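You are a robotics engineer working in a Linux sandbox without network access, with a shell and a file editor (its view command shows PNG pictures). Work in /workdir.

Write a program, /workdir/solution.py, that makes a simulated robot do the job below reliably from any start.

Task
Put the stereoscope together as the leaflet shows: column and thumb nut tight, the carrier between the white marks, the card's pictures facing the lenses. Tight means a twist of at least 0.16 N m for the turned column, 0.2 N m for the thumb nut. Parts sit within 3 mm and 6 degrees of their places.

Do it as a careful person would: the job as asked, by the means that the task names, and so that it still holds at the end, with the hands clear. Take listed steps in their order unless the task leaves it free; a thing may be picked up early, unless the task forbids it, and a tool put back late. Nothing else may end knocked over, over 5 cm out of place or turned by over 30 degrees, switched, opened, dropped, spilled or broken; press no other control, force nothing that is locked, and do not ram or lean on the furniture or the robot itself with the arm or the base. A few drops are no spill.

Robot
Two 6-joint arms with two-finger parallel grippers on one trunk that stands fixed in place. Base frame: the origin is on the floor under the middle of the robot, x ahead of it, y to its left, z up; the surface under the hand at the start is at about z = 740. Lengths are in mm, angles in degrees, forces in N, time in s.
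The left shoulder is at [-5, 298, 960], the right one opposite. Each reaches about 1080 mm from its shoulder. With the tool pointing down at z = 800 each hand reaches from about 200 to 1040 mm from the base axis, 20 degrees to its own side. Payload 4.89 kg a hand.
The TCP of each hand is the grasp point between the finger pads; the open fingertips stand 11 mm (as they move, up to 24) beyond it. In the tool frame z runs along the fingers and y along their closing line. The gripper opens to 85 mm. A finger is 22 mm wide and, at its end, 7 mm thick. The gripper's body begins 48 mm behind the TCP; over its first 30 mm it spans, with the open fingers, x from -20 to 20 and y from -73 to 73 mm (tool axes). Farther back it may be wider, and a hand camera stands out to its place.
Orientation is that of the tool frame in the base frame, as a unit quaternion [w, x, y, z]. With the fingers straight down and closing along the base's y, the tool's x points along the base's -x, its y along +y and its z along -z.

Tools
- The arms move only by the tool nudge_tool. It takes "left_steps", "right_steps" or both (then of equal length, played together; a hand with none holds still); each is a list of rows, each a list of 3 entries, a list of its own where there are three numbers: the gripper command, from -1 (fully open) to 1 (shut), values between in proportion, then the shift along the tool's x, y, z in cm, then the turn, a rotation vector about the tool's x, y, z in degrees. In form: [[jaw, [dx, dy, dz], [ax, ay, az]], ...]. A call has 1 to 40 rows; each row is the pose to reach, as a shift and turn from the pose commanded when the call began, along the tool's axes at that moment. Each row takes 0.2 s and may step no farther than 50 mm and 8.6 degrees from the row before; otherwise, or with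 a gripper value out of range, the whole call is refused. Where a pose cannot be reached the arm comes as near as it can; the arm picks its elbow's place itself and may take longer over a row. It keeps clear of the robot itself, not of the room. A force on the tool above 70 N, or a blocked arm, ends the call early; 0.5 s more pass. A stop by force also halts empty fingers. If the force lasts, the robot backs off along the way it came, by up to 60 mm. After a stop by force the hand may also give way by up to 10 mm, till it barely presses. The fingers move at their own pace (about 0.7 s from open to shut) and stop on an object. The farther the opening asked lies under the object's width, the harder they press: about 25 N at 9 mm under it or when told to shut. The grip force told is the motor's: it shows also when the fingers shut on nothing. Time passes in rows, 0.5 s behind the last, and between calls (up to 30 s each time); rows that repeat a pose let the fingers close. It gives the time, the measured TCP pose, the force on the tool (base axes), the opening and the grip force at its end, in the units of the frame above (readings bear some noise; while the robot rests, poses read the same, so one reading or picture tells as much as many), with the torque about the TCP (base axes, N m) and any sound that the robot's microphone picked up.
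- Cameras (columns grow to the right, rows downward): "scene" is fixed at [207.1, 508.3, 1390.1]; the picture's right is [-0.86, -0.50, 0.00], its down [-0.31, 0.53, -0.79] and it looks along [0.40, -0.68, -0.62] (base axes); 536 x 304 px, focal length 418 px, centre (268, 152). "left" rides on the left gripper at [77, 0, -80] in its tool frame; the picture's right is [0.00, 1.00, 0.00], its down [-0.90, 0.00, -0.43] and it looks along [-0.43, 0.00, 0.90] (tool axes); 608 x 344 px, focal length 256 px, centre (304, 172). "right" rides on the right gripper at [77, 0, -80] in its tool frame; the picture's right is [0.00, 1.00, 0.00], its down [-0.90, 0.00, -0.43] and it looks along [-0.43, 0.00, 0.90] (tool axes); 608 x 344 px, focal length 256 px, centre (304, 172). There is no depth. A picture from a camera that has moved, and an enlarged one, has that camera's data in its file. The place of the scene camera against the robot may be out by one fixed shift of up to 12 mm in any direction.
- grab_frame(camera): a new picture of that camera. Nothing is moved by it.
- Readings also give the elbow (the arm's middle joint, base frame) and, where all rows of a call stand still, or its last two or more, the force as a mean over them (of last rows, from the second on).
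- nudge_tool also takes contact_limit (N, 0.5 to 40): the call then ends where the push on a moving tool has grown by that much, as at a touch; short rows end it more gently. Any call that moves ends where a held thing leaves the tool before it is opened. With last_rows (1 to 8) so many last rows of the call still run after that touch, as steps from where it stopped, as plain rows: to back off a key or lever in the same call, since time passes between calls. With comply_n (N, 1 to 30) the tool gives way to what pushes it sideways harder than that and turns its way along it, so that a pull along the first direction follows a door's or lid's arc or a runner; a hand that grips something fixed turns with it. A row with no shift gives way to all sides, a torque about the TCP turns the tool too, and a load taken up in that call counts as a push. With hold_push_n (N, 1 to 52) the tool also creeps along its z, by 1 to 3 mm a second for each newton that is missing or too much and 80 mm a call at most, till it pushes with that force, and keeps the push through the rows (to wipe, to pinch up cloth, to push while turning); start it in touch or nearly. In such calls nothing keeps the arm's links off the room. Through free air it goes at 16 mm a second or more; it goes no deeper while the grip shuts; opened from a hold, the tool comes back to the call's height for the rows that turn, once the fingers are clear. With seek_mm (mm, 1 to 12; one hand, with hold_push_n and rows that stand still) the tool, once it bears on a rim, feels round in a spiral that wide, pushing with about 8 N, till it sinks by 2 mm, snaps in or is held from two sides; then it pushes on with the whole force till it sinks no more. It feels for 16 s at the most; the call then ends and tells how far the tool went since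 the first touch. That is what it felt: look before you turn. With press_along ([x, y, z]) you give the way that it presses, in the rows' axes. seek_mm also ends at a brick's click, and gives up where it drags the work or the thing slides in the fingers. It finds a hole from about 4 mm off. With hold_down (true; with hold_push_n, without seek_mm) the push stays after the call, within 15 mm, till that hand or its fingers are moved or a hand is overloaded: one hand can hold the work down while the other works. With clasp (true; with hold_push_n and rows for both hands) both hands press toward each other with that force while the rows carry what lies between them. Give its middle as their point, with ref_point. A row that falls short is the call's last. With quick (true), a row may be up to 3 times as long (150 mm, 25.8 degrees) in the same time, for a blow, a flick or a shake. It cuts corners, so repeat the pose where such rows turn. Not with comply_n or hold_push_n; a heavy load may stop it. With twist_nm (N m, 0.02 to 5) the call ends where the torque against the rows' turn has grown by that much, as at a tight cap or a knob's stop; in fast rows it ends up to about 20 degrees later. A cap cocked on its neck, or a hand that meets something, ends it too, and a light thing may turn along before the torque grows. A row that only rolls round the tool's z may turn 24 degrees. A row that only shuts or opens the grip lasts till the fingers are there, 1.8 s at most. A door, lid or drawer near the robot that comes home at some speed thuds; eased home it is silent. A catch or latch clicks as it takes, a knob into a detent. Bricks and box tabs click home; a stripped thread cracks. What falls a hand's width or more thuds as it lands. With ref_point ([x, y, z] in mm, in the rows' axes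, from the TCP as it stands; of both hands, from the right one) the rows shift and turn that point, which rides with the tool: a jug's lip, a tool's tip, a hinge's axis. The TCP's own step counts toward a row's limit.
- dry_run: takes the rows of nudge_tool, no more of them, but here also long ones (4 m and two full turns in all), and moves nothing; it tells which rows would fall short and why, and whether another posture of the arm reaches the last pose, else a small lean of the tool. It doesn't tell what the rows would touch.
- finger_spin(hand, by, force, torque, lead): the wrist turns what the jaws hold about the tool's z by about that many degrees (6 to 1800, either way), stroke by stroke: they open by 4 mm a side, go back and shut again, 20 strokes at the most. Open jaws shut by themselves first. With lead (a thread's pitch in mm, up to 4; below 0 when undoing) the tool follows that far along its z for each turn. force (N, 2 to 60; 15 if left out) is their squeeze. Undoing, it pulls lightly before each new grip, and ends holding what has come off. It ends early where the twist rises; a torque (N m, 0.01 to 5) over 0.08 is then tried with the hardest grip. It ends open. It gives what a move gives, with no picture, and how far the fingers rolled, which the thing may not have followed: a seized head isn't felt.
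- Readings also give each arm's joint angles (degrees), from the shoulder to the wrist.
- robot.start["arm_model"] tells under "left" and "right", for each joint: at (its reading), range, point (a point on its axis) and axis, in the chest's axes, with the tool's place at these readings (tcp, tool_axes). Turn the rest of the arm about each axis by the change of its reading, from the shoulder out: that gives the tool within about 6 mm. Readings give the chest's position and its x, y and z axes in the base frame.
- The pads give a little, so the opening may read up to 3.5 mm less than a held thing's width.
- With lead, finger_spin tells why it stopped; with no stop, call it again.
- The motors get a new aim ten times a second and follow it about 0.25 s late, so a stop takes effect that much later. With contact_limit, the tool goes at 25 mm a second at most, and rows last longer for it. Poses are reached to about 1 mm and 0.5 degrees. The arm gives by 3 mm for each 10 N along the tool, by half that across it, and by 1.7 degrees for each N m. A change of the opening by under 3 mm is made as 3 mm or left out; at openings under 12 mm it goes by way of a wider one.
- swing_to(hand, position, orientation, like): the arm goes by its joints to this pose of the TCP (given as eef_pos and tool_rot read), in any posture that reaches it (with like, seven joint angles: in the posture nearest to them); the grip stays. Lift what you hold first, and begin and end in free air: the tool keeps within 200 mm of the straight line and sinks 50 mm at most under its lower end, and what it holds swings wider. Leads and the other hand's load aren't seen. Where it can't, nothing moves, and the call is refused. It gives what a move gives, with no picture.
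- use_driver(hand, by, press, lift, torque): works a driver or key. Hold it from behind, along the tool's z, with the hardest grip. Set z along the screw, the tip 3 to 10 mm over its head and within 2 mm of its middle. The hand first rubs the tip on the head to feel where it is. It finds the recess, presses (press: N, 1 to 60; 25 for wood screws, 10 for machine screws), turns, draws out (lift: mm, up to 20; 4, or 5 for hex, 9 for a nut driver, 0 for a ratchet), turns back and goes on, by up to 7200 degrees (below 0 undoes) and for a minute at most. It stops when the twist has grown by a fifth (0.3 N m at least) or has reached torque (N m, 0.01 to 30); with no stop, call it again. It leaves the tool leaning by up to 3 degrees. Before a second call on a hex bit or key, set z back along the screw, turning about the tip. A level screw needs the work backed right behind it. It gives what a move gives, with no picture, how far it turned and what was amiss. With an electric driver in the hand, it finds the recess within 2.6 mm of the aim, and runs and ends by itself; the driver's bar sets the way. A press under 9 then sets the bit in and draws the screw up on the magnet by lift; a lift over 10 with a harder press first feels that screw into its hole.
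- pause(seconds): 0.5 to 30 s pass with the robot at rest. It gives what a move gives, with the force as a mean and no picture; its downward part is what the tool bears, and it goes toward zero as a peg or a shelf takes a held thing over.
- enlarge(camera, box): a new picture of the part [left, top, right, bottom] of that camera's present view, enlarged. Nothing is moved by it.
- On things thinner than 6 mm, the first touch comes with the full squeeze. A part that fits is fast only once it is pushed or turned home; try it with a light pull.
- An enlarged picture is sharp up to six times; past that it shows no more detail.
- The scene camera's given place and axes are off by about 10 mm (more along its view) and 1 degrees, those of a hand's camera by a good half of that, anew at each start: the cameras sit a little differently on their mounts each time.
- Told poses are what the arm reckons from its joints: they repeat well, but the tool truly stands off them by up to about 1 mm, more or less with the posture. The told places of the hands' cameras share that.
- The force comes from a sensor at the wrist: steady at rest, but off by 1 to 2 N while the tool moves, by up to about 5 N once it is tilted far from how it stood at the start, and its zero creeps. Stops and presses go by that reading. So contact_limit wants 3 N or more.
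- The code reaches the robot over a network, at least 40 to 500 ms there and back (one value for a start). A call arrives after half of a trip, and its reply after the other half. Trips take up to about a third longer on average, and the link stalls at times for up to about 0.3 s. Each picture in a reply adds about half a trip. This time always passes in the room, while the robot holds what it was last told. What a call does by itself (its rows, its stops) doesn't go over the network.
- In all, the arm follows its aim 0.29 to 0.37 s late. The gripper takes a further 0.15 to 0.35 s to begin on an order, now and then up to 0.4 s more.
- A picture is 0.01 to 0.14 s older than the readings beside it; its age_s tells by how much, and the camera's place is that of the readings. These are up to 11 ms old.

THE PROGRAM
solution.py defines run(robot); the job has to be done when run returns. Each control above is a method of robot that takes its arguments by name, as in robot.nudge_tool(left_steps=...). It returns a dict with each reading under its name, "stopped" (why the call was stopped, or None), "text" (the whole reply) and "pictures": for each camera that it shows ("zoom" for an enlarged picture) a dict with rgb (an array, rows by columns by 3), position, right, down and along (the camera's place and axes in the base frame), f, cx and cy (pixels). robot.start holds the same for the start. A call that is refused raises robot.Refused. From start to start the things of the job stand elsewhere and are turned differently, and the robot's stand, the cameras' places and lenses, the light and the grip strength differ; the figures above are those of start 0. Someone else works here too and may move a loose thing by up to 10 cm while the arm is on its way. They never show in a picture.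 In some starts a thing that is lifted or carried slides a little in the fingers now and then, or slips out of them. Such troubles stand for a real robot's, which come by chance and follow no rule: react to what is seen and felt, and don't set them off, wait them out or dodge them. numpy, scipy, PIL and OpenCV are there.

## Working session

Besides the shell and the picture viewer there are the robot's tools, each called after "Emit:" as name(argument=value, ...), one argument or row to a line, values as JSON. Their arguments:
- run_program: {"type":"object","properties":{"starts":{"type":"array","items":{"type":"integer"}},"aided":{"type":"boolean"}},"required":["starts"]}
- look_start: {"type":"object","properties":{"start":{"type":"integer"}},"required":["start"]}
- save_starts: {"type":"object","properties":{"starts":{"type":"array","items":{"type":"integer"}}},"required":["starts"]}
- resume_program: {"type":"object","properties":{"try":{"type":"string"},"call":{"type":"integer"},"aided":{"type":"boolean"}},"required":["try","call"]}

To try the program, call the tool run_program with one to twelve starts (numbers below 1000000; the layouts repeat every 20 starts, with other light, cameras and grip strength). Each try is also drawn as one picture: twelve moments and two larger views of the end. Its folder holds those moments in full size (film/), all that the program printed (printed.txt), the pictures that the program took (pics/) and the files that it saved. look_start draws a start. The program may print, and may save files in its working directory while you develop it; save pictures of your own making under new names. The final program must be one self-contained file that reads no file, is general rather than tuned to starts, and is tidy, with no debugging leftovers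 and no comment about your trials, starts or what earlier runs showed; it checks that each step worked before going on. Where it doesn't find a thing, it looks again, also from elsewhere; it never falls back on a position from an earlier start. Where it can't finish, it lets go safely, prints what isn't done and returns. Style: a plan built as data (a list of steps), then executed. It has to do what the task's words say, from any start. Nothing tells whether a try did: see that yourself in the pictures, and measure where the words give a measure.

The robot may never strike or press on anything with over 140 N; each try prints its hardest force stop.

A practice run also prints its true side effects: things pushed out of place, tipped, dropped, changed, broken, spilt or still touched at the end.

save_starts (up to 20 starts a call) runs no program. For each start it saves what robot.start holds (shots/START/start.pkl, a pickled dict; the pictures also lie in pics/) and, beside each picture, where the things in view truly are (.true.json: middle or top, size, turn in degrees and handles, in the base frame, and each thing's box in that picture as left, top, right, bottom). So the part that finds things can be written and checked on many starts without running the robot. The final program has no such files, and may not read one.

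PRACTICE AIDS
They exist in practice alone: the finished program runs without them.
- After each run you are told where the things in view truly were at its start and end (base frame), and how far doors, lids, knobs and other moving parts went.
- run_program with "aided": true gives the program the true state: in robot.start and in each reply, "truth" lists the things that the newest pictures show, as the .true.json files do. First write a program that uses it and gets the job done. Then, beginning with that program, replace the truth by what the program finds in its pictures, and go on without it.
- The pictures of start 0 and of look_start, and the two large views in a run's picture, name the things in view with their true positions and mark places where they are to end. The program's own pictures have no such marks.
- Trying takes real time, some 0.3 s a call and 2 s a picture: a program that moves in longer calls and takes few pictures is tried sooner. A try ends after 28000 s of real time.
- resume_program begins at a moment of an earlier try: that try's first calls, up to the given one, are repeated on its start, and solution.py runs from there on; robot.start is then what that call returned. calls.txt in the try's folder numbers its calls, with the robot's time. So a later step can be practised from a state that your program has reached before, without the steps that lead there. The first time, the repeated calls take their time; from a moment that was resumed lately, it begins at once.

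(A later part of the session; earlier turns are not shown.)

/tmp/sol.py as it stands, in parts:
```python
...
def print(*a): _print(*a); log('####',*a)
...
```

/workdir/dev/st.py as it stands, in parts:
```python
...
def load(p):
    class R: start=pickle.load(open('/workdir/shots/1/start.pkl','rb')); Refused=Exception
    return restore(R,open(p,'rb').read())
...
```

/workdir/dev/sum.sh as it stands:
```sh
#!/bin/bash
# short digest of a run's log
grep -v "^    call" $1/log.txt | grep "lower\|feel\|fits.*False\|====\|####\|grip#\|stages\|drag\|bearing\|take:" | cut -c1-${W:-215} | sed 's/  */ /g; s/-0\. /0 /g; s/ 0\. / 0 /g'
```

View /workdir/runs/033_start63/film.png

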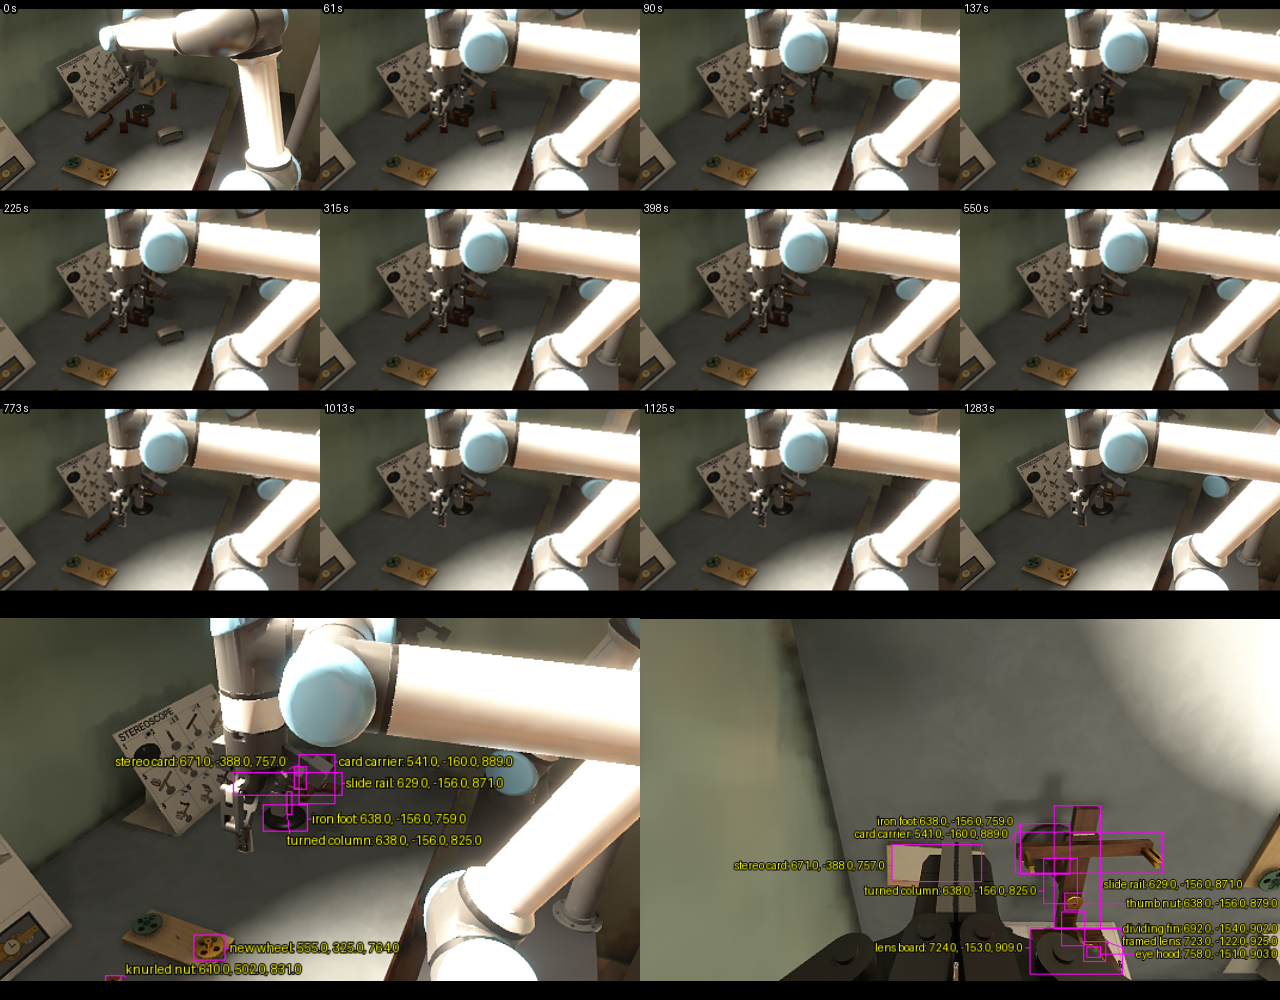

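```bash
cd /workdir; awk '/===== hood t 359/,/===== hood t 445/' runs/033_start63/log.txt | cut -c1-220 | head -60
```

```text
===== hood t 359.9 call 146
    call147 t=365.1 r  {'quick': True} pos=[737.2, -154.4, 981.3] F=[-0.5, 0.8, -0.4] T=-0.02 o=40.5  
    call149 t=368.2 r  {'quick': True} pos=[719.4, -158.8, 981.5] F=[-0.4, 0.3, 0.0] T=-0.01 o=40.5  
  confirm#26 rail n=2 0.86 last=0.86 d=[ 0.3 -0.1  0.8 -0.2  0.   0.1] at=[ 621.  -137.2  860.8] yaw=174.5 tilt=0.2 ERR=[0.1 0.8 0.8] T175/0
    call151 t=372.0 r  {'quick': True} pos=[418.1, 15.4, 883.2] F=[-0.3, -0.1, -0.5] T=0.0 o=40.5  
  examine#27 hood n=1 e=0.61 c=0.63 d=[ 0.7 -0.7 -0.4  0.  -0.1 -0.7] at=[405.2  22.9 740.2] yaw=136.8 tilt=0.2 ERR=[ 0.3  0.8 -0. ] T138/0
    call153 t=375.3 r  {'quick': True} pos=[405.1, 23.4, 865.9] F=[-0.1, -0.2, -0.4] T=0.01 o=40.5  
    call154 t=376.8 r  {} pos=[405.1, 23.4, 865.9] F=[-0.1, -0.1, -0.7] T=0.02 o=61.6  
  confirm#28 hood n=2 0.58 last=0.70 d=[-0.8  0.3  0.9  0.   0.   0.5] at=[405.6  22.1 741.1] yaw=137.4 tilt=0.1 ERR=[0.6 0.1 0.9] T138/0
    call156 t=382.6 r  {'contact_limit': 5} pos=[405.4, 22.7, 795.4] F=[-0.4, 0.2, -0.2] T=-0.01 o=61.6  
    call157 t=384.2 r  {} pos=[405.8, 22.2, 795.7] F=[-0.2, 0.8, -0.3] T=0.0 o=61.6  
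  confirm#29 hood n=3 0.60 last=0.70 d=[-0.1  0.2  0.2 -0.   0.  -0. ] at=[405.5  21.9 741.3] yaw=137.3 tilt=0.1 ERR=[ 0.5 -0.2  1. ] T138/0
    call159 t=386.0 r pause {'seconds': 0.8} pos=[405.8, 22.3, 795.7] F=[-0.1, 1.0, -0.2] T=0.01 o=61.6  
  weigh: 0.27 
    call160 t=388.2 r  {} pos=[405.7, 22.3, 795.8] F=[-0.5, 0.6, -0.4] T=0.0 o=46.5  
  take: right (0, 0, 60) reach 26 lean 0 cost 0.14 opening 46.5 share 0.69 TRUE-in-tool=[ 0.7  0.3 24.8] est=[ 0.4  0.  25.1] T137/0 est137/0 
    call162 t=390.3 r  {} pos=[405.5, 22.4, 825.6] F=[-0.3, 0.7, -0.6] T=-0.02 o=46.5  
    call163 t=391.7 r pause {'seconds': 0.8} pos=[405.5, 22.4, 825.5] F=[-0.4, 0.4, -0.7] T=-0.02 o=46.5  
  weigh: 0.7 
    call164 t=396.2 r  {'quick': False} pos=[738.4, -148.7, 973.0] F=[-0.4, -0.2, -1.0] T=-0.01 o=47.1  
  grip#30 hood share=0.66/0.69 change=[  0.9   3.8 -19.4   3.6  -0.4  -0.6] seen-grip=[-0.  -0.2  0.9 -0.5 -0.1 -0. ] TRUE-in-tool=[ 2.7  2.3 44. ] est=[ 2.2  0.7 44.6] T173/5 est174/3
    call166 t=398.3 r  {'quick': False, 'contact_limit': 6} pos=[738.7, -150.1, 977.9] F=[-0.1, 0.7, -0.9] T=-0.02 o=47.1  
  confirm#31 rail n=3 0.62 last=0.07 d=[-0. -0.  0.  0.  0. -0.] at=[ 621.  -137.2  860. ] yaw=174.5 tilt=0.0 ERR=[-17.9  19.8   0. ] T-176/0
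#### hood: the rail is not where it was
    call168 t=401.5 r  {} pos=[738.5, -150.2, 1045.2] F=[-0.3, 0.8, -1.2] T=-0.03 o=47.1  
    call169 t=405.8 r  {'quick': False} pos=[405.0, 21.2, 860.5] F=[-0.5, 1.2, -1.3] T=0.0 o=47.1  
  grip#32 hood share=0.66/0.69 change=[ 0.  0.  0. -0.  0. -0.] seen-grip=[-0.  -0.2  0.9 -0.5 -0.1 -0. ] TRUE-in-tool=[ 2.1  2.1 44.4] est=[ 2.2  0.7 44.6] T138/4 est137/0
    call171 t=407.6 r  {'quick': False} pos=[405.4, 21.4, 845.8] F=[-0.9, 0.1, -1.1] T=0.01 o=47.1  
    call172 t=409.9 r  {'contact_limit': 8} pos=[405.4, 21.4, 825.8] F=[0.4, 0.6, -0.9] T=0.01 o=47.1  
    call173 t=411.5 r  {} pos=[405.5, 21.5, 825.7] F=[-0.2, 0.5, -0.9] T=-0.01 o=47.1  
    call174 t=413.1 r  {} pos=[405.3, 21.4, 825.3] F=[-0.2, -0.2, -1.0] T=-0.01 o=47.1  
    call175 t=416.7 r  {'contact_limit': 3.5} pos=[405.6, 20.8, 816.2] F=[-0.4, 0.4, 0.1] T=0.01 o=47.1 stopped in row 15 (right hand): the force on the tool changed by as much as was asked; the 
  lower: 0.8 [-0.8  0.3  0.8  0.1  0.4  0. ] 
    call176 t=418.1 r  {} pos=[405.6, 20.8, 816.2] F=[-0.6, 0.4, 0.1] T=0.0 o=60.7  
    call177 t=420.2 r  {} pos=[402.7, 18.2, 886.0] F=[-0.4, 0.7, -0.7] T=-0.02 o=60.7  
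    call178 t=422.0 r  {} pos=[402.7, 18.2, 886.0] F=[-0.5, 0.6, -0.6] T=-0.02 o=0.0  
    call179 t=424.7 r  {'quick': True} pos=[450.0, -151.5, 1099.0] F=[-0.8, 0.4, -1.1] T=-0.02 o=0.0  
    call181 t=427.2 r  {'quick': True} pos=[449.8, -350.3, 1099.4] F=[-0.1, 0.6, -0.7] T=-0.01 o=0.0  
    call183 t=429.9 r  {'quick': True} pos=[699.7, -320.5, 1099.1] F=[-0.4, 0.3, -0.6] T=-0.02 o=0.0  
    call185 t=432.1 r  {'quick': True} pos=[789.7, -280.7, 1099.2] F=[-1.4, 0.5, -0.3] T=0.0 o=0.0  
    call187 t=434.8 r  {'quick': True} pos=[720.1, -250.2, 1099.6] F=[-0.2, -0.3, 0.6] T=-0.01 o=0.0  
    call189 t=438.6 r  {'quick': True} pos=[719.9, -20.1, 1099.6] F=[-0.5, 0.0, -0.1] T=0.0 o=0.0  
    call191 t=442.5 r  {'quick': True} pos=[620.6, 149.9, 1099.3] F=[-1.1, 0.6, 0.8] T=-0.01 o=0.0  
    call193 t=445.2 r  {'quick': True} pos=[450.2, 59.9, 1099.3] F=[0.1, 0.6, -0.7] T=-0.01 o=0.0  
  examine foot n=8 e=0.22 c=0.52 d=[ 8.7 -7.1 -0.1 -0.   0.   0.7] at=[ 627.1 -146.5  739.9] yaw=-11.5 tilt=0.0 ERR=[-10.9   9.5  -0.1] T-164/0
  examine foot n=8 e=0.67 c=0.57 d=[ 0.3  1.9  1.4 -0.   0.1 -0. ] at=[ 639.8 -156.3  741.4] yaw=-15.0 tilt=0.1 ERR=[ 1.8 -0.3  1.4] T-164/0
  follow_rail: at=[ 639.9 -155.9  860. ] yaw=-176.6 tilt=0.0 ERR=[ 0.9 -0.5  0. ] T-176/0 cpu=3.3
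  examine holder n=8 e=0.70 c=0.65 d=[ 1.1 -0.1  0.7  0.1 -0.  -0.1] at=[ 682.1 -389.3  741.5] yaw=-5.1 tilt=0.1
  examine leaflet n=8 e=0.59 c=0.79 d=[ 2.7 -3.8 -0.8 -0.2 -0.1 -0.1] at=[ 851.8 -180.6  739.2] yaw=-0.8 tilt=0.2
  examine hood n=8 e=0.66 c=0.61 d=[ 1.8 -0.8  0.2  0.  -0.   0.4] at=[405.1  22.9 741. ] yaw=137.8 tilt=0.4 ERR=[2.  0.1 0.7] T138/0
  examine carrier n=8 e=0.66 c=0.60 d=[ 1.4 -1.1  2.1 -0.  -0.  -0.3] at=[736.3  96.6 741.9] yaw=-5.3 tilt=0.1 ERR=[ 1.3 -1.4  1.9] T-5/0
  examine board n=8 e=0.67 c=0.56 d=[ 0.4  1.8  1.2  0.1  0.  -0.1] at=[602.3 -28.7 741.4] yaw=-88.8 tilt=0.1 ERR=[ 1.2 -0.8  1.4] T91/0
  examine fin n=8 e=0.72 c=0.59 d=[ 1.6 -1.2  0.7 -0.  -0.   0. ] at=[630.5  54.3 740.7] yaw=25.8 tilt=0.0 ERR=[ 1.5 -0.8  0.7] T24/0
  examine card n=8 e=0.84 c=0.76 facing=2.00 d=[ 0.3 -0.4  0.8  0.2  0.4  0.1] at=[ 715.  -392.4  747.4] yaw=-4.9 tilt=1.5 ERR=[ 0.1 -0.7  1.9] T-5/0
  examine lens n=8 e=0.66 c=0.64 d=[ 0.5 -1.1  0.2 -0.7  0.5 -0.1] at=[ 650.7 -342.5  745.9] yaw=-4.9 tilt=1.2 ERR=[ 0.9 -0.8 -0.1] T-5/0
  examine lens n=8 e=0.71 c=0.65 d=[ 0.3 -0.4  0.5 -0.2  0.5 -0.3] at=[ 642.9 -432.1  746.2] yaw=-4.6 tilt=1.3 ERR=[-0.  -0.4  0.2] T-5/0
  survey: wall -581.0 mount [ 0.77 -1.27 13.8  -0.52  0.28  0.  ] cpu=12.3
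===== hood t 445.2 call 194
```

```bash
cd /workdir; W=200 dev/sum.sh runs/033_start68;  W=200 dev/sum.sh runs/033_start64 | tail -22
```

```text
===== column t 40.4 call 23
 take: right (0, 0, 75) reach 18 lean 0 cost 0.00 opening 29.1 share 0.77 TRUE-in-tool=[-0.6 0.8 21.5] est=[ 0.1 0 21.5] T-122/0 est-13/0 
 grip#6 column share=0.78/0.77 change=[ 0 0 0 0 0 -0.] seen-grip=[ 0.1 -0.3 -1.7 -0.2 0.4 0 ] TRUE-in-tool=[ 0.3 -0.1 21.3] est=[ 0.1 0 21.5] T59/1 est167/0
 lower: 3.7 [-0.8 -0.1 3.7 0.2 0 0. ] 
===== rail t 157.7 call 65
 choose_bearing: 40.0 cpu=24.7
 take: right (12, 0, 8) reach 5.5 lean 0 cost 0.52 opening 32.0 share 0.84 TRUE-in-tool=[ 3. 1.2 14.8] est=[ 2.2 0 14.8] T-92/0 est-92/0 
 grip#14 rail share=0.82/0.84 change=[ 0 0. 0 0 0 -0.] seen-grip=[-0.9 0 -1.1 0 -0.2 0.1] TRUE-in-tool=[ 2. -0.2 15. ] est=[ 2.2 0 14.8] T40/0 est40/0
 lower: 0.4 [ 0.4 0.2 0.4 0.1 0 -0.1] 
===== nut t 235.2 call 90
 take: right (0, 0, 9) reach 5.5 lean 0 cost 0.15 opening 26.4 share 0.87 TRUE-in-tool=[-1.6 0 20.7] est=[ 0.2 0 20.7] T-72/0 est-14/0 
 grip#22 nut share=0.89/0.87 change=[ 0 0 -1.9 -0.1 -0.1 0 ] seen-grip=[ 1.2 0 -1.5 -0.1 -0.6 0 ] TRUE-in-tool=[ 1.1 -0.2 22.3] est=[ 0.1 0 22.6] T108/1 est167/0
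 lower: 7.2 [-0.2 -0.1 7.2 0.3 0.2 0.4] 
===== hood t 377.7 call 147
 take: right (0, 0, 60) reach 26 lean 0 cost 0.08 opening 46.4 share 0.76 TRUE-in-tool=[-1.2 0.3 24.9] est=[ 0.3 0 25.2] T105/0 est105/0 
 grip#30 hood share=0.78/0.76 change=[0 0 0. 0 0 -0.] seen-grip=[-0.1 0.4 -0.5 0.7 0.1 0.1] TRUE-in-tool=[-0.7 0.3 25.6] est=[ 0.3 0 25.2] T38/0 est38/0
 lower: 6.0 [0 -0.4 6. 0 -0.3 0.1] 
 lower: 6.0 [0 -0.1 6. 0 0 -0.3] 
 lower: 6.0 [-0.3 0.2 6. 0 0 0.1] 
 lower: 6.1 [-0.1 0 6.1 0 0 0.2] 
 lower: 5.9 [0 -0.3 5.9 -0.3 0.1 0.1] 
 lower: 6.1 [-0.2 0 6.1 0.3 0 -0.3] 
 feel: 5.7 [-3.7 0.8 5.7 -0.2 -0.1 -2.4] 
 grip#32 hood share=0.78/0.76 change=[0 0 -6.1 0.1 0 -0.3] seen-grip=[-0.1 0.4 -0.5 0.7 0.1 0.1] TRUE-in-tool=[-0.2 1. 30.8] est=[ 0.4 0 31.2] T38/0 est38/0
#### hood: the rail is not where it was
 grip#34 hood share=0.70/0.76 change=[0 0 0. 0 0 -0.] seen-grip=[-0.1 0.4 -0.5 0.7 0.1 0.1] TRUE-in-tool=[-0.8 0.4 31. ] est=[ 0.4 0 31.2] T105/0 est105/0
 lower: -0.1 [ 0.5 -0.3 -0.1 0.1 0 0.2] 
===== hood t 534.6 call 221
 take: right (0, 0, 60) reach 14 lean 0 cost 0.29 opening 46.7 share 0.77 TRUE-in-tool=[-1.1 0.5 36.3] est=[ 0.3 0 36.5] T105/0 est105/0 
 grip#39 hood share=0.80/0.77 change=[0 0 0. 0 0 -0.] seen-grip=[-0.2 0.6 -0.8 0.8 0.2 -0.1] TRUE-in-tool=[-0.3 0.4 36.8] est=[ 0.3 0 36.5] T35/0 est35/0
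 lower: 0.5 [ 0.4 0.1 0.5 0.2 -0.1 -0.2] 
===== board t 599.2 call 248
 take: right (0, 0, 69) reach 5 lean 0 cost 0.21 opening 14.1 share 0.77 TRUE-in-tool=[-1.4 0.3 50.7] est=[ 0.1 0 50.7] T-67/1 est113/0 
 grip#47 board share=0.79/0.77 change=[0 0 0 0 0 -0.] seen-grip=[ 0.8 -0.5 -1.1 -0.2 -0.6 -0.1] TRUE-in-tool=[-0.9 1.6 51. ] est=[ 0.1 0 50.7] T-145/1 est35/0
 lower: 0.2 [-0.4 -0.1 0.2 -0.2 0.1 0 ] 
===== lens 1 t 651.6 call 275
 stages: 8 [(90, 90), (135, 90), (180, 90), (-135, 90), (-90, 90), (-45, 90), (0, 90), (45, 90)] cpu=11.1
 drag: right at [ 628. -441. 862.] z [-0.73 -0.42 -0.53] way [-98.08 -19.51 0 ] cpu=2.7
#### lens 1: the fingertips met nothing to slide
===== lens 1 t 708.8 call 298
 take: right (0, 0, 60) reach 11 lean 0 cost 0.53 opening 6.1 share 0.78 TRUE-in-tool=[-0.7 -1.6 40.2] est=[0 0 40.2] T-20/0 est160/0 
 grip#55 lens share=0.81/0.78 change=[ 0 0 0 0 0 -0.] seen-grip=[0 0.7 -0.7 0.2 0 0 ] TRUE-in-tool=[-0.6 1.2 40.6] est=[0 0 40.2] T-145/1 est35/0
 lower: 0.2 [ 0.1 0.4 0.2 -0.1 0.1 -0.2] 
===== lens 2 t 777.8 call 323
 take: right (0, 0, 60) reach 4 lean 24 cost 1.68 opening 6.1 share 0.57 TRUE-in-tool=[-11.7 -1.5 44.6] est=[-10.5 0 45.1] T-19/0 est161/0 
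 grip#63 lens share=0.69/0.57 change=[0 0 0 0 0 -0.] seen-grip=[ 0 0. 0 0 0. 0.] TRUE-in-tool=[-12.2 0.8 44.3] est=[-10.5 0 45.1] T-145/0 est35/0
 lower: -0.1 [ 0.1 0.4 -0.1 0.3 0.3 -0.2] 
===== fin t 835.5 call 350
 take: right (0, 0, 46) reach 12 lean 0 cost 0.14 opening 6.1 share 0.82 TRUE-in-tool=[-1.3 -0.9 28.5] est=[-0.1 0 28.5] T-96/1 est84/0 
 grip#71 fin share=0.88/0.82 change=[0 0 0 0. 0 -0.] seen-grip=[ 0.3 0 -0.6 0 -0.7 0 ] TRUE-in-tool=[-1.3 -0.2 28.4] est=[-0.1 0 28.5] T-145/1 est35/0
 lower: 0.0 [-0.2 -0.4 0 -0.3 0 0.1] 
===== carrier t 886.3 call 378
 take: right (0, 0, 19) reach 4.5 lean 0 cost 0.27 opening 22.1 share 0.81 TRUE-in-tool=[-1.8 -0.8 9.7] est=[-0.5 0 9.7] T-21/0 est159/0 
 grip#79 carrier share=0.82/0.81 change=[0 0 0. 0 0. 0.] seen-grip=[ 0.1 -0.2 -1.7 0 -0.1 -0.1] TRUE-in-tool=[-0.9 0.1 9.4] est=[-0.5 0 9.7] T-145/1 est35/0
 lower: 0.2 [ 0.6 -0.4 0.2 -0.1 -0.1 0 ] 
===== card t 936.8 call 405
 take: right (0, 0, 78) reach 10 lean 12 cost 0.98 opening 1.9 share 0.69 TRUE-in-tool=[ 7.4 1.3 47.5] est=[ 7. 0 47.1] T-20/0 est-20/0 
 grip#87 card share=0.75/0.69 change=[ 0 0 0 0 0 -0.] seen-grip=[ 0 0 0.1 0 -0.1 -0.3] TRUE-in-tool=[ 7.6 0.4 46.2] est=[ 7. 0 47.1] T34/0 est34/0
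 lower: -0.5 [ 0 0. -0.5 -0.1 0 0 ] 
===== inspect t 984.9 call 430
#### The stereoscope is put together.
 grip#54 lens share=0.85/0.75 change=[ 0 0. 0 0 0 -0.] seen-grip=[-0.1 -0.2 -0.1 -0.3 0.1 0 ] TRUE-in-tool=[ 6.3 -0.3 46.4] est=[ 5.7 0 46.6] T154/0 est154/0
 lower: 0.2 [-0.4 -0.4 0.2 -0.1 0.1 0.1] 
===== fin t 619.6 call 256
 take: right (0, 0, 46) reach 12 lean 0 cost 0.04 opening 6.0 share 0.88 TRUE-in-tool=[ 0.1 -0.2 28.5] est=[ 0 0. 28.5] T8/0 est8/0 
 grip#62 fin share=0.85/0.88 change=[0 0 0 0 0 0.] seen-grip=[ 0.7 0 -1. 0 -0.9 0 ] TRUE-in-tool=[ 4. 1.4 205.7] est=[ 0 0. 28.5] T-26/0 est-25/0
#### fin: the right arm was stopped (stopped in row 13 (right hand): the held thing left the tool; the commanded pose is now the measured one)
===== fin t 679.5 call 291
 take: right (0, 0, 46) reach 12 lean 12 cost 0.68 opening 6.0 share 0.82 TRUE-in-tool=[-4. -0.1 27.9] est=[-3.4 0 28. ] T-26/0 est-26/0 
 grip#67 fin share=0.83/0.82 change=[ -1.3 0 -12. 0 1.6 0 ] seen-grip=[ 0.3 -0.1 -0.2 -0.1 -0.5 0 ] TRUE-in-tool=[-5.8 -0.8 40.1] est=[-5.6 0 39.9] T-25/2 est-26/2
 lower: 0.1 [ 0.3 -0.2 0.1 -0.2 -0.2 -0.2] 
===== carrier t 748.5 call 318
#### carrier: the carrier is not where it was
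===== carrier t 793.3 call 344
 take: right (0, 0, 19) reach 2 lean 12 cost 1.39 opening 22.0 share 0.72 TRUE-in-tool=[-1.6 -0.5 12.1] est=[-2.1 0 12.2] T2/0 est-178/0 
 grip#78 carrier share=0.74/0.72 change=[0 0 0 0 0 -0.] seen-grip=[ 0 -0.9 -0.4 0 -0.2 -0.2] TRUE-in-tool=[-2.7 -0.2 12.4] est=[-2.1 0 12.2] T-25/0 est155/0
 lower: -0.0 [-0.2 0 0 0 0.1 -0.1] 
===== card t 855.7 call 370
 take: right (0, 30, 78) reach 10 lean 0 cost 0.81 opening 2.0 share 0.59 TRUE-in-tool=[30.1 0.3 47.1] est=[30.1 0 47.6] T-4/0 est-5/0 
 grip#86 card share=0.55/0.59 change=[ 0 0 0 0. 0 0.] seen-grip=[ 0 0 0 0 0 -0.] TRUE-in-tool=[30.3 -0.5 47.4] est=[30.1 0 47.6] T-25/0 est-25/0
 lower: -0.3 [-0.2 0.4 -0.3 0.1 0.3 0.1] 
===== inspect t 918.9 call 403
#### The stereoscope is put together.
```

```bash
cd /workdir; awk '/===== lens 1 t 553/,/===== lens 1 t 607/' runs/033_start63/log.txt | cut -c1-200 | tail -36 | grep -v "quick': True"; echo; awk '/===== card t 837/,/===== card t 961/' runs/033_start63/log.txt | cut -c1-200 | tail -n +19 | grep -v "quick': True"
```

```text
    call257 t=575.2 r  {} pos=[650.3, -341.1, 819.5] F=[-0.6, 1.3, 0.3] T=0.0 o=6.0  
  take: right (0, 0, 60) reach 11 lean 0 cost 0.50 opening 6.0 share 0.78 TRUE-in-tool=[ 0.1 -0.3 40.5] est=[-0.2  0.  40.5] T-5/0 est-5/0 
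    call259 t=578.3 r  {} pos=[650.1, -341.1, 887.1] F=[-0.6, 0.4, -0.6] T=-0.02 o=6.0  
    call260 t=579.7 r pause {'seconds': 0.8} pos=[650.0, -341.1, 887.0] F=[-0.6, 0.5, -0.4] T=-0.02 o=6.0  
  weigh: 0.43 
    call261 t=583.5 r  {'quick': False} pos=[694.3, -289.2, 1048.8] F=[0.0, 0.3, 0.9] T=-0.02 o=0.0 stopped in row 13 (right hand): the held thing left the tool; the commanded pose is now th ['heard: 
  grip#53 lens share=0.77/0.78 change=[0. 0. 0. 0. 0. 0.] seen-grip=[ 0.  -0.1 -0.  -0.5 -0.  -0. ] TRUE-in-tool=[ -2.3 -26.  259.8] est=[-0.2  0.  40.5] T26/0 est45/0
#### lens 1: the right arm was stopped (stopped in row 13 (right hand): the held thing left the tool; the commanded pose is now the measured one)
    call262 t=584.5 r  {} pos=[694.5, -289.2, 1048.8] F=[-0.4, -0.1, 0.6] T=-0.01 o=0.0  
  examine foot n=8 e=0.79 c=0.72 d=[-0.4  0.1  1.5 -0.   0.1 -0.1] at=[ 639.4 -156.1  741.5] yaw=-15.1 tilt=0.1 ERR=[ 1.4 -0.1  1.5] T-164/0
  follow_rail: at=[ 640. -156.  860.] yaw=-176.6 tilt=0.0 ERR=[ 1.1 -0.6  0. ] T-176/0 cpu=3.1
  examine holder n=8 e=0.70 c=0.63 d=[-0.1 -0.2  1.1  0.1 -0.   0. ] at=[ 682.  -389.5  741.1] yaw=-5.1 tilt=0.1
  examine leaflet n=8 e=0.60 c=0.78 d=[ 0.  -0.3 -0.8 -0.2 -0.1  0. ] at=[ 851.8 -180.9  739.2] yaw=-0.8 tilt=0.2
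  examine carrier n=8 e=0.67 c=0.61 d=[ 0.   0.3  1.7 -0.  -0.   0.1] at=[736.3  96.9 741.7] yaw=-5.1 tilt=0.0 ERR=[ 1.3 -1.1  1.7] T-5/0
  examine fin n=8 e=0.71 c=0.61 d=[ 0.   0.2  0.3 -0.  -0.   0.3] at=[630.5  54.5 740.3] yaw=26.1 tilt=0.0 ERR=[ 1.5 -0.5  0.3] T24/0
  examine card n=8 e=0.85 c=0.74 facing=1.89 d=[ 0.4 -0.1  1.1  0.   1.2 -0.2] at=[ 715.4 -392.6  747.1] yaw=-5.0 tilt=1.2 ERR=[ 0.3 -0.7  1.6] T-5/0
  examine lens n=8 e=0.26 c=0.29 d=[-4.7  4.1 -0.2 -0.5  2.1 -0.5] at=[ 646.  -336.8  745.8] yaw=-5.6 tilt=2.1 ERR=[-30.8 -26.6 -10.3] T26/0
  examine lens n=8 e=0.26 c=0.29 d=[-5.5  4.2 -0.2 -0.6  2.1 -0.5] at=[ 646.  -336.9  745.8] yaw=-5.6 tilt=2.1 ERR=[-30.8 -26.7 -10.3] T26/0
  examine lens n=8 e=0.71 c=0.65 d=[-0.2 -0.8  0.  -1.2  0.   0.1] at=[ 642.8 -431.9  746. ] yaw=-5.0 tilt=1.2 ERR=[-0.1 -0.2  0. ] T-5/0
  examine lens n=8 e=0.26 c=0.29 d=[-5.5  4.2 -0.2 -0.6  2.1 -0.5] at=[ 646.  -336.9  745.8] yaw=-5.6 tilt=2.1 ERR=[-30.8 -26.7 -10.3] T26/0
  examine lens n=8 e=0.53 c=0.53 d=[-4.7  0.5 -0.1 -0.1  4.6  3.2] at=[ 676.5 -312.3  739.9] yaw=25.7 tilt=4.6 ERR=[  0.9  -1.2 -16.2] T26/0
  examine lens n=8 e=0.37 c=0.58 d=[-2.5 -3.9  0.2  0.1  1.4 -4.6] at=[ 723.5 -377.9  740.2] yaw=-4.6 tilt=1.4 ERR=[ 46.3 -68.  -15.8] T26/0
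  examine lens n=8 e=0.43 c=0.40 d=[ 3.5 -1.9  0.2  0.1 -1.4 -4.1] at=[ 726.5 -435.9  740.2] yaw=-4.1 tilt=1.4 ERR=[82.7 -4.9 -5.8] T-5/0
  examine lens n=8 e=0.50 c=0.21 d=[-1.1  2.1  0.9  2.5 -0.3  1. ] at=[ 656.3 -288.3  744.1] yaw=-23.9 tilt=89.7 ERR=[-26.5 -10.9 -44.7] T26/0
  examine lens n=8 e=0.84 c=0.17 d=[   0.     2.4   65.7 -178.9   -0.    -0. ] at=[ 698.8 -475.8  743. ] yaw=67.6 tilt=90.0 ERR=[ 22.9 -42.  -36. ] T-5/0
  examine lens n=8 e=0.65 c=0.14 d=[ -0.1   3.   65.8 179.   -0.2   0.2] at=[ 641.7 -487.9  743.1] yaw=-131.9 tilt=90.2 ERR=[  1.5 -24.1 -36. ] T-5/0
  survey: wall -581.0 mount [ 0.77 -1.27 13.8  -0.52  0.28  0.  ] cpu=11.8
===== lens 1 t 607.7 call 278

  weigh: 0.2 
    call411 t=871.7 r  {'quick': False} pos=[479.0, -223.5, 1040.1] F=[-1.1, 1.7, -0.2] T=0.01 o=2.1  
    call412 t=873.5 r  {'quick': False} pos=[446.9, -199.6, 1039.6] F=[-0.8, 1.5, 0.4] T=-0.01 o=2.1  
  grip#90 card share=0.78/0.82 change=[ 0.  0.  0.  0. -0. -0.] seen-grip=[ 0.   0.3  0.3  0.2 -0.  -0.1] TRUE-in-tool=[-0.5 -0.3 52.6] est=[-0.2  0.  47.7] T-177/0 est-177/0
    call414 t=879.1 r  {'quick': False, 'contact_limit': 6} pos=[539.4, -161.3, 1024.6] F=[-1.1, 1.4, -0.7] T=-0.01 o=2.1  
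  confirm#91 carrier n=3 0.68 last=0.81 d=[-0.   0.   0.5 -0.   0.3  0.1] at=[ 539.2 -160.9  860.5] yaw=-177.1 tilt=0.3 ERR=[0.1 0.1 0.5] T3/0
    call416 t=881.2 r  {'contact_limit': 8} pos=[539.1, -160.4, 1015.3] F=[-0.4, 1.3, 0.4] T=-0.01 o=2.1  
    call417 t=885.9 r  {'contact_limit': 3.5} pos=[539.4, -160.7, 986.6] F=[-0.8, 1.6, 1.8] T=0.01 o=2.1 stopped in row 21 (right hand): the force on the tool changed by as much as was asked; the 
  lower: 10.4 [-0.2  0.  10.4  0.1 -0.   0.2] 
    call418 t=903.4 r  {'hold_push_n': 6, 'seek_mm': 3} pos=[542.1, -159.9, 986.6] F=[-2.4, 2.3, 4.4] T=-0.03 o=2.1  
  feel: 10.4 [-2.5 -1.3 10.4 -0.3 -0.2 -0.6] 
    call419 t=905.4 r  {} pos=[541.5, -160.9, 1024.6] F=[-0.9, 1.6, -0.6] T=-0.02 o=2.1  
    call420 t=907.4 r  {'quick': False} pos=[446.4, -200.2, 1038.1] F=[-0.3, 1.2, -0.2] T=-0.01 o=2.1  
  grip#92 card share=0.78/0.82 change=[ 0.  0.  0.  0. -0. -0.] seen-grip=[ 0.   0.3  0.3  0.2 -0.  -0.1] TRUE-in-tool=[-0.6 -0.4 58.1] est=[-0.2  0.  47.7] T-177/0 est-177/0
    call422 t=913.0 r  {'quick': False, 'contact_limit': 6} pos=[539.2, -160.4, 1024.2] F=[-0.9, 1.4, -0.7] T=-0.01 o=2.1  
  confirm#93 carrier n=4 0.56 last=0.25 d=[0. 0. 0. 0. 0. 0.] at=[ 539.2 -160.9  860. ] yaw=-177.1 tilt=0.0 ERR=[-1.8 -0.9  0. ] T2/0
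#### card: the carrier is not where it was
    call424 t=915.6 r  {} pos=[538.8, -160.4, 1062.5] F=[-0.9, 1.5, -1.0] T=-0.03 o=2.1  
    call425 t=920.9 r  {'quick': False} pos=[728.1, -338.1, 1063.4] F=[-0.3, 0.8, -0.2] T=-0.01 o=2.1  
    call426 t=924.1 r  {'quick': False} pos=[764.5, -372.9, 884.1] F=[-1.0, 0.6, 0.2] T=0.0 o=2.1  
  grip#94 card share=0.85/0.82 change=[ 0.  0.  0.  0. -0. -0.] seen-grip=[ 0.   0.3  0.3  0.2 -0.  -0.1] TRUE-in-tool=[-0.3  0.3 62.1] est=[-0.2  0.  47.7] T-5/0 est-5/0
    call428 t=926.2 r  {'quick': False} pos=[718.7, -391.8, 868.6] F=[-1.1, 0.7, -0.2] T=-0.01 o=2.1  
    call429 t=927.9 r  {'contact_limit': 8} pos=[719.0, -391.6, 862.8] F=[-0.9, 0.9, 0.5] T=0.02 o=2.1 stopped in row 5 (right hand): the force on the tool changed by as much as was asked; the  
    call430 t=929.3 r  {'quick': False} pos=[717.9, -392.1, 897.9] F=[-0.8, 0.8, -0.8] T=-0.02 o=2.1  
    call431 t=932.3 r  {'contact_limit': 4} pos=[718.1, -392.0, 862.8] F=[-0.8, 1.7, 0.3] T=0.0 o=2.1 stopped in row 12 (right hand): the force on the tool changed by as much as was asked; the 
    call432 t=933.9 r  {} pos=[718.1, -392.0, 862.8] F=[-1.0, 1.6, -0.1] T=0.0 o=20.0  
    call433 t=936.0 r  {} pos=[717.8, -392.1, 932.5] F=[-0.9, 1.4, -0.6] T=-0.03 o=20.0  
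    call434 t=937.4 r  {} pos=[717.8, -392.1, 932.5] F=[-1.1, 1.2, -0.6] T=-0.03 o=0.0  
  examine foot n=8 e=0.79 c=0.65 d=[ 0.3 -0.1  0.9 -0.   0.1  0.6] at=[ 639.7 -156.3  740.9] yaw=-14.5 tilt=0.1 ERR=[ 1.7 -0.3  0.9] T-164/0
  follow_rail: at=[ 639.9 -155.9  860. ] yaw=-177.8 tilt=0.0 ERR=[ 0.9 -0.3  0. ] T-178/0 cpu=4.1
  examine holder n=8 e=0.72 c=0.28 d=[ 0.7  0.2  1.2 -0.  -0.1 -0.2] at=[ 682.7 -389.4  741.2] yaw=-5.3 tilt=0.1
  examine holder n=8 e=0.72 c=0.28 d=[ 1.7 -0.2  1.2 -0.  -0.1 -0.2] at=[ 682.7 -389.4  741.2] yaw=-5.3 tilt=0.1
  examine leaflet n=8 e=0.59 c=0.77 d=[-0.1  0.5 -0.8 -0.2 -0.1 -0.1] at=[ 851.7 -180.4  739.2] yaw=-0.8 tilt=0.3
  examine card n=8 e=0.33 c=0.63 facing=1.98 d=[ -0.5  -2.3   1.2  -2.7   6.2 179.8] at=[ 717.7 -394.2  771.8] yaw=174.8 tilt=4.4 ERR=[45.5 -3.  59.2] T175/90
  examine card n=8 e=0.24 c=0.67 facing=2.00 d=[  -1.5    0.3   -0.3    1.5   -1.8 -179.3] at=[ 716.  -392.2  745.7] yaw=175.4 tilt=1.5 ERR=[44.4 -3.3 33.2] T175/90
  examine card n=8 e=0.20 c=0.72 facing=2.39 d=[ 5.7 -4.5  0.7 -2.5 -0.3  1.2] at=[ 642.5 -381.1  746.7] yaw=175.9 tilt=2.5 ERR=[-28.4   4.9  34.2] T175/90
  examine card n=8 e=0.66 c=0.66 facing=0.00 d=[ 2.7  1.   2.3 -0.4 -5.  -0.2] at=[ 716.9 -385.2  738.1] yaw=172.0 tilt=85.0 ERR=[  1.8   6.9 -15.1] T175/90
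  survey: wall -581.0 mount [ 0.77 -1.27 13.8  -0.52  0.28  0.  ] cpu=9.6
===== card t 961.2 call 450
```

```bash
cd /workdir; awk '/#### hood: the rail/,/===== hood t 534/' runs/033_start68/log.txt | cut -c1-200 | grep -v "call"; awk '/===== lens 1 t 651/,/===== lens 1 t 708/' runs/033_start68/log.txt | cut -c1-200 | grep -v "quick': True"; awk '/===== fin t 619/,/===== fin t 679/' runs/033_start64/log.txt | cut -c1-200 | tail -26 | grep -v "quick': True"
```

```text
#### hood: the rail is not where it was
  grip#34 hood share=0.70/0.76 change=[-0.  0.  0. -0.  0. -0.] seen-grip=[-0.1  0.4 -0.5  0.7  0.1  0.1] TRUE-in-tool=[-0.8  0.4 31. ] est=[ 0.4 -0.  31.2] T105/0 est105/0
  lower: -0.1 [ 0.5 -0.3 -0.1  0.1 -0.   0.2] 
  examine foot n=8 e=0.76 c=0.67 d=[ 3.2 -6.4  1.2  0.   0.1 -0.2] at=[ 786.7 -203.3  741.2] yaw=-15.7 tilt=0.1 ERR=[-1.3 -1.3  1.2] T42/0
  follow_rail: at=[ 785.6 -202.7  860. ] yaw=34.9 tilt=0.0 ERR=[-1.2 -1.   0. ] T35/0 cpu=4.5
  examine holder n=8 e=0.58 c=0.63 d=[ 0.8 -0.7  0.6  0.1  0.   0.1] at=[ 757.1 -428.3  740.8] yaw=-19.5 tilt=0.1
  examine leaflet n=8 e=0.70 c=0.74 d=[ 2.1  1.5  0.2  0.1 -0.  -0.2] at=[ 966.6 -186.5  740.2] yaw=1.7 tilt=0.1
  examine hood n=8 e=0.68 c=0.58 d=[-1.4 -0.7  0.7  0.   0.   0. ] at=[604.6  50.  740.6] yaw=105.1 tilt=0.1 ERR=[-0.3 -2.   0.3] T105/0
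  examine carrier n=8 e=0.71 c=0.57 d=[ 2.1 -0.9  0.5 -0.1  0.1 -0.2] at=[780.2  96.9 739.6] yaw=-21.3 tilt=0.2 ERR=[-0.7 -2.  -0.4] T-21/0
  examine board n=8 e=0.72 c=0.59 d=[ 1.3  0.6  0.8 -0.1 -0.  -0.3] at=[ 621.9 -124.3  740.8] yaw=-66.9 tilt=0.1 ERR=[-1.  -1.2  0.8] T-67/0
  examine fin n=8 e=0.72 c=0.52 d=[-1.  -1.4  0.3 -0.  -0.  -0.8] at=[783.1 -72.4 739.8] yaw=83.1 tilt=0.1 ERR=[-1.  -2.4 -0.2] T-95/0
  examine card n=8 e=0.84 c=0.78 facing=3.36 d=[ 0.1 -1.   1.6  0.1 -0.2  0.1] at=[ 789.  -439.8  747.8] yaw=-19.6 tilt=0.4 ERR=[-2.8 -1.1  2.3] T-20/0
  examine lens n=8 e=0.72 c=0.65 d=[-0.5 -1.2  0.9 -0.4  0.9 -0.8] at=[ 738.2 -374.9  747. ] yaw=-19.2 tilt=1.4 ERR=[-2.4 -1.2  1. ] T-20/0
  examine lens n=8 e=0.71 c=0.60 d=[ 0.7 -1.3  0.6  0.  -0.4 -1.1] at=[ 708.9 -459.5  746.7] yaw=-19.4 tilt=0.9 ERR=[-2.5 -2.1  0.7] T-20/0
  survey: wall -581.0 mount [ 1.89 -1.81 -4.02  0.08  0.28 -0.89] cpu=13.3
===== lens 1 t 651.6 call 275
  stages: 8 [(90, 90), (135, 90), (180, 90), (-135, 90), (-90, 90), (-45, 90), (0, 90), (45, 90)] cpu=11.1
  drag: right at [ 628. -441.  862.] z [-0.73 -0.42 -0.53] way [-98.08 -19.51   0.  ] cpu=2.7
    call276 t=668.0 r  {} pos=[716.0, -251.2, 1030.0] F=[0.7, 0.5, -1.0] T=0.01 o=0.0  
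    call278 t=674.6 r  {'contact_limit': 5} pos=[628.3, -440.5, 872.9] F=[1.7, 0.8, -0.2] T=-0.07 o=0.0  
    call279 t=677.8 r  {'contact_limit': 3} pos=[628.0, -440.4, 855.4] F=[1.6, 0.5, 0.2] T=-0.08 o=0.0  
#### lens 1: the fingertips met nothing to slide
    call280 t=678.8 r  {} pos=[628.1, -440.4, 855.5] F=[1.4, 0.5, 0.2] T=-0.07 o=0.0  
    call281 t=680.8 r  {} pos=[679.3, -410.7, 892.0] F=[0.3, 0.4, -1.3] T=0.02 o=0.0  
    call282 t=681.9 r  {} pos=[679.3, -410.8, 891.9] F=[0.4, 0.1, -1.1] T=0.0 o=0.0  
  examine foot n=8 e=0.79 c=0.68 d=[-0.3 -0.3  1.4  0.   0.1  0.1] at=[ 786.3 -203.5  741.4] yaw=-15.6 tilt=0.1 ERR=[-1.6 -1.6  1.4] T42/0
  follow_rail: at=[ 785.7 -202.8  860. ] yaw=34.9 tilt=0.0 ERR=[-1.1 -1.1  0. ] T35/0 cpu=6.1
  examine holder n=8 e=0.57 c=0.62 d=[-0.4  0.2  0.8  0.1  0.  -0.4] at=[ 756.8 -428.   740.8] yaw=-19.8 tilt=0.1
  examine leaflet n=8 e=0.68 c=0.74 d=[ 0.1 -0.2  0.2  0.1 -0.  -0. ] at=[ 966.6 -186.7  740.2] yaw=1.6 tilt=0.1
  examine carrier n=8 e=0.69 c=0.60 d=[ 0.2  1.5 -1.2 -0.1  0.1  0. ] at=[781.   98.2 738.8] yaw=-21.3 tilt=0.1 ERR=[ 0.  -0.7 -1.2] T-21/0
  examine fin n=8 e=0.72 c=0.52 d=[ 0.  -0.2  0.  -0.  -0.  -0. ] at=[783.3 -72.4 740. ] yaw=83.1 tilt=0.0 ERR=[-0.7 -2.4  0. ] T-95/0
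  examine card n=8 e=0.81 c=0.78 facing=2.99 d=[ 0.1 -0.2  0.8 -0.4  0.6 -0.3] at=[ 789.1 -440.   746.8] yaw=-20.0 tilt=0.7 ERR=[-2.4 -0.9  1.3] T-20/0
  examine lens n=8 e=0.71 c=0.59 d=[ 1.2 -0.3  0.5 -0.9 -0.6 -0.6] at=[ 739.3 -375.5  746.5] yaw=-19.8 tilt=1.1 ERR=[-1.9 -1.9  0.5] T-20/0
  examine lens n=8 e=0.70 c=0.59 d=[-0.4  0.3  0.6 -0.6 -0.3 -0.5] at=[ 708.7 -459.1  746.6] yaw=-19.9 tilt=0.7 ERR=[-2.4 -1.7  0.6] T-20/0
  survey: wall -581.0 mount [ 1.89 -1.81 -4.02  0.08  0.28 -0.89] cpu=13.1
===== lens 1 t 708.8 call 298
  take: right (0, 0, 46) reach 12 lean 0 cost 0.04 opening 6.0 share 0.88 TRUE-in-tool=[ 0.1 -0.2 28.5] est=[ 0.   0.  28.5] T8/0 est8/0 
    call272 t=647.6 r  {} pos=[763.7, -114.9, 828.5] F=[0.4, -0.8, -0.5] T=-0.02 o=6.0  
    call273 t=649.1 r pause {'seconds': 0.8} pos=[763.7, -114.9, 828.4] F=[0.0, -0.6, -0.6] T=-0.02 o=6.0  
  weigh: 0.49 
    call274 t=652.8 r  {'quick': False} pos=[603.9, -45.7, 975.7] F=[0.8, -1.1, -0.5] T=0.0 o=0.0 stopped in row 13 (right hand): the held thing left the tool; the commanded pose is now th ['heard: th
  grip#62 fin share=0.85/0.88 change=[-0. -0.  0. -0. -0.  0.] seen-grip=[ 0.7 -0.  -1.   0.  -0.9  0. ] TRUE-in-tool=[  4.    1.4 205.7] est=[ 0.   0.  28.5] T-26/0 est-25/0
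#### fin: the right arm was stopped (stopped in row 13 (right hand): the held thing left the tool; the commanded pose is now the measured one)
    call275 t=654.0 r  {} pos=[604.0, -45.8, 975.5] F=[0.6, -1.0, -0.4] T=-0.01 o=0.0  
  examine foot n=8 e=0.71 c=0.70 d=[ 1.  -0.4  0.4 -0.  -0.  -0.5] at=[ 608.9 -159.7  740.4] yaw=-15.3 tilt=0.0 ERR=[ 0.9 -0.7  0.4] T176/0
  follow_rail: at=[ 609.5 -159.3  860. ] yaw=-25.3 tilt=0.0 ERR=[ 0.6 -0.6  0. ] T-25/0 cpu=5.5
  examine holder n=8 e=0.63 c=0.78 d=[ 0.3 -0.6  0.6 -0.  -0.1 -0.1] at=[ 728.2 -467.7  741. ] yaw=-4.6 tilt=0.2
  examine leaflet n=8 e=0.63 c=0.76 d=[ 2.   2.3 -0.9 -0.1 -0.1 -0.3] at=[ 904.2 -164.9  739.1] yaw=0.6 tilt=0.1
  examine carrier n=8 e=0.64 c=0.51 d=[ 2.2 -1.9  1.4 -0.  -0.  -0.1] at=[771.3  97.3 741.3] yaw=0.3 tilt=0.1 ERR=[ 1.3 -1.7  1.3] T0/0
  examine fin n=8 e=0.03 c=0.06 d=[ 3.3  0.9  0.  -0.  -0.  -1.1] at=[ 767.3 -113.6  740. ] yaw=7.2 tilt=0.0 ERR=[166.3 -69.6   0. ] T-26/0
  examine fin n=8 e=0.59 c=0.62 d=[-1.7 -0.9  0.6  0.  -0.  -1.1] at=[601.1 -44.2 740.6] yaw=-23.6 tilt=0.0 ERR=[ 0.1 -0.2  0.6] T-26/0
  examine card n=8 e=0.82 c=0.77 facing=3.00 d=[-0.7 -1.1  0.2  0.2  0.5  0.2] at=[ 762.1 -471.7  746.7] yaw=-4.6 tilt=1.1 ERR=[-0.  -1.8  1.2] T-4/0
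  survey: wall -629.0 mount [-1.09 -0.71 -4.49  0.08 -0.09 -0.13] cpu=12.7
===== fin t 679.5 call 291
```

```bash
cd /workdir; ls runs/033_start68/*.pkl; cat dev/st.py; python3 - <<'EOF'
import pickle,numpy as np
np.set_printoptions(precision=1,suppress=True)
for f in ['state_248_board','state_275_lens1','state_298_lens1']:
    st=pickle.load(open(f'/workdir/runs/033_start68/{f}.pkl','rb'))
    print(f)
    for k,(kind,p) in st['bodies'].items(): print('  ',k,p[:3,3],np.degrees(np.arctan2(p[1,0],p[0,0])).round(1),p[:3,2].round(3))
EOF
```

```text
runs/033_start68/state_023_column.pkl
runs/033_start68/state_065_rail.pkl
runs/033_start68/state_090_nut.pkl
runs/033_start68/state_147_hood.pkl
runs/033_start68/state_196_trouble.pkl
runs/033_start68/state_221_hood.pkl
runs/033_start68/state_248_board.pkl
runs/033_start68/state_275_lens1.pkl
runs/033_start68/state_279_trouble.pkl
runs/033_start68/state_298_lens1.pkl
runs/033_start68/state_323_lens2.pkl
runs/033_start68/state_350_fin.pkl
runs/033_start68/state_378_carrier.pkl
runs/033_start68/state_405_card.pkl
runs/033_start68/state_430_inspect.pkl
runs/033_start68/tcps.pkl
# load a state for offline planning:  j=load(path)
import sys,glob,pickle,time,os
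os.makedirs('/tmp/st',exist_ok=True); os.chdir('/tmp/st')
exec(compile(''.join(open(f).read() for f in sorted(glob.glob('/workdir/dev/src/[0-9]*.py')))+open('/workdir/dev/harness.py').read(),'src','exec'))
def load(p):
    class R: start=pickle.load(open('/workdir/shots/1/start.pkl','rb')); Refused=Exception
    return restore(R,open(p,'rb').read())
def G(g): return None if g is None else f'{g.arm.side} {HOLDS_OF(g)} lean {g.lean} cost {g.cost:.2f} end={g.end[:3,3].round()} yaw {heading(g.end[:3,0]):.0f} tilt {angle(g.end[:3,2],UP):.0f}'
def HOLDS_OF(g): return (g.hold.point,g.hold.reach)
state_248_board
   foot [ 786.7 -203.3  740. ] -15.7 [ 0. -0.  1.]
   holder [ 757.1 -428.3  740. ] -19.5 [ 0. -0.  1.]
   leaflet [ 966.6 -186.5  740. ] 1.7 [-0.  0.  1.]
   rail [ 786.  -202.3  860. ] 34.7 [0. 0. 1.]
   hood [ 688.7 -269.2  872. ] 34.2 [ 0. -0.  1.]
   nut [ 787.3 -202.7  872. ] 166.7 [0. 0. 1.]
   column [ 786.9 -202.7  766. ] 164.7 [0. 0. 1.]
   carrier [780.2  96.9 740. ] -21.3 [ 0. -0.  1.]
   board [ 621.9 -124.3  740. ] -66.9 [-0. -0.  1.]
   fin [783.1 -72.4 740. ] 83.1 [0. 0. 1.]
   card [ 789.  -439.8  746. ] -19.6 [ 0. -0.  1.]
   lens 1 [ 738.2 -374.9  746. ] -19.2 [0. 0. 1.]
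   lens 2 [ 708.9 -459.5  746. ] -19.4 [-0.  0.  1.]
state_275_lens1
   foot [ 786.7 -203.3  740. ] -15.7 [ 0. -0.  1.]
   holder [ 757.1 -428.3  740. ] -19.5 [ 0. -0.  1.]
   leaflet [ 966.6 -186.5  740. ] 1.7 [-0.  0.  1.]
   rail [ 785.8 -202.3  860. ] 34.9 [0. 0. 1.]
   hood [ 688.7 -269.2  872. ] 34.2 [ 0. -0.  1.]
   nut [ 787.3 -202.7  872. ] 166.7 [0. 0. 1.]
   column [ 786.9 -202.7  766. ] 164.7 [0. 0. 1.]
   carrier [780.2  96.9 740. ] -21.3 [ 0. -0.  1.]
   board [ 716.5 -251.2  872. ] 34.6 [ 0. -0.  1.]
   fin [783.1 -72.4 740. ] 83.1 [0. 0. 1.]
   card [ 789.  -439.8  746. ] -19.6 [ 0. -0.  1.]
   lens 1 [ 738.2 -374.9  746. ] -19.2 [0. 0. 1.]
   lens 2 [ 708.9 -459.5  746. ] -19.4 [-0.  0.  1.]
state_298_lens1
   foot [ 786.3 -203.5  740. ] -15.6 [-0. -0.  1.]
   holder [ 756.8 -428.   740. ] -19.8 [-0.  0.  1.]
   leaflet [ 966.6 -186.7  740. ] 1.6 [0. 0. 1.]
   rail [ 785.7 -202.8  860. ] 34.9 [0. 0. 1.]
   hood [ 688.6 -269.6  872. ] 34.2 [ 0. -0.  1.]
   nut [ 787.3 -202.7  872. ] 166.7 [0. 0. 1.]
   column [ 786.9 -202.7  766. ] 164.7 [0. 0. 1.]
   carrier [781.   98.2 740. ] -21.3 [ 0. -0.  1.]
   board [ 716.4 -251.7  872. ] 34.6 [ 0. -0.  1.]
   fin [783.3 -72.4 740. ] 83.1 [-0.  0.  1.]
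   card [ 789.1 -440.   746. ] -20.0 [-0. -0.  1.]
   lens 1 [ 739.3 -375.5  746. ] -19.8 [0. 0. 1.]
   lens 2 [ 708.7 -459.1  746. ] -19.9 [-0. -0.  1.]
```

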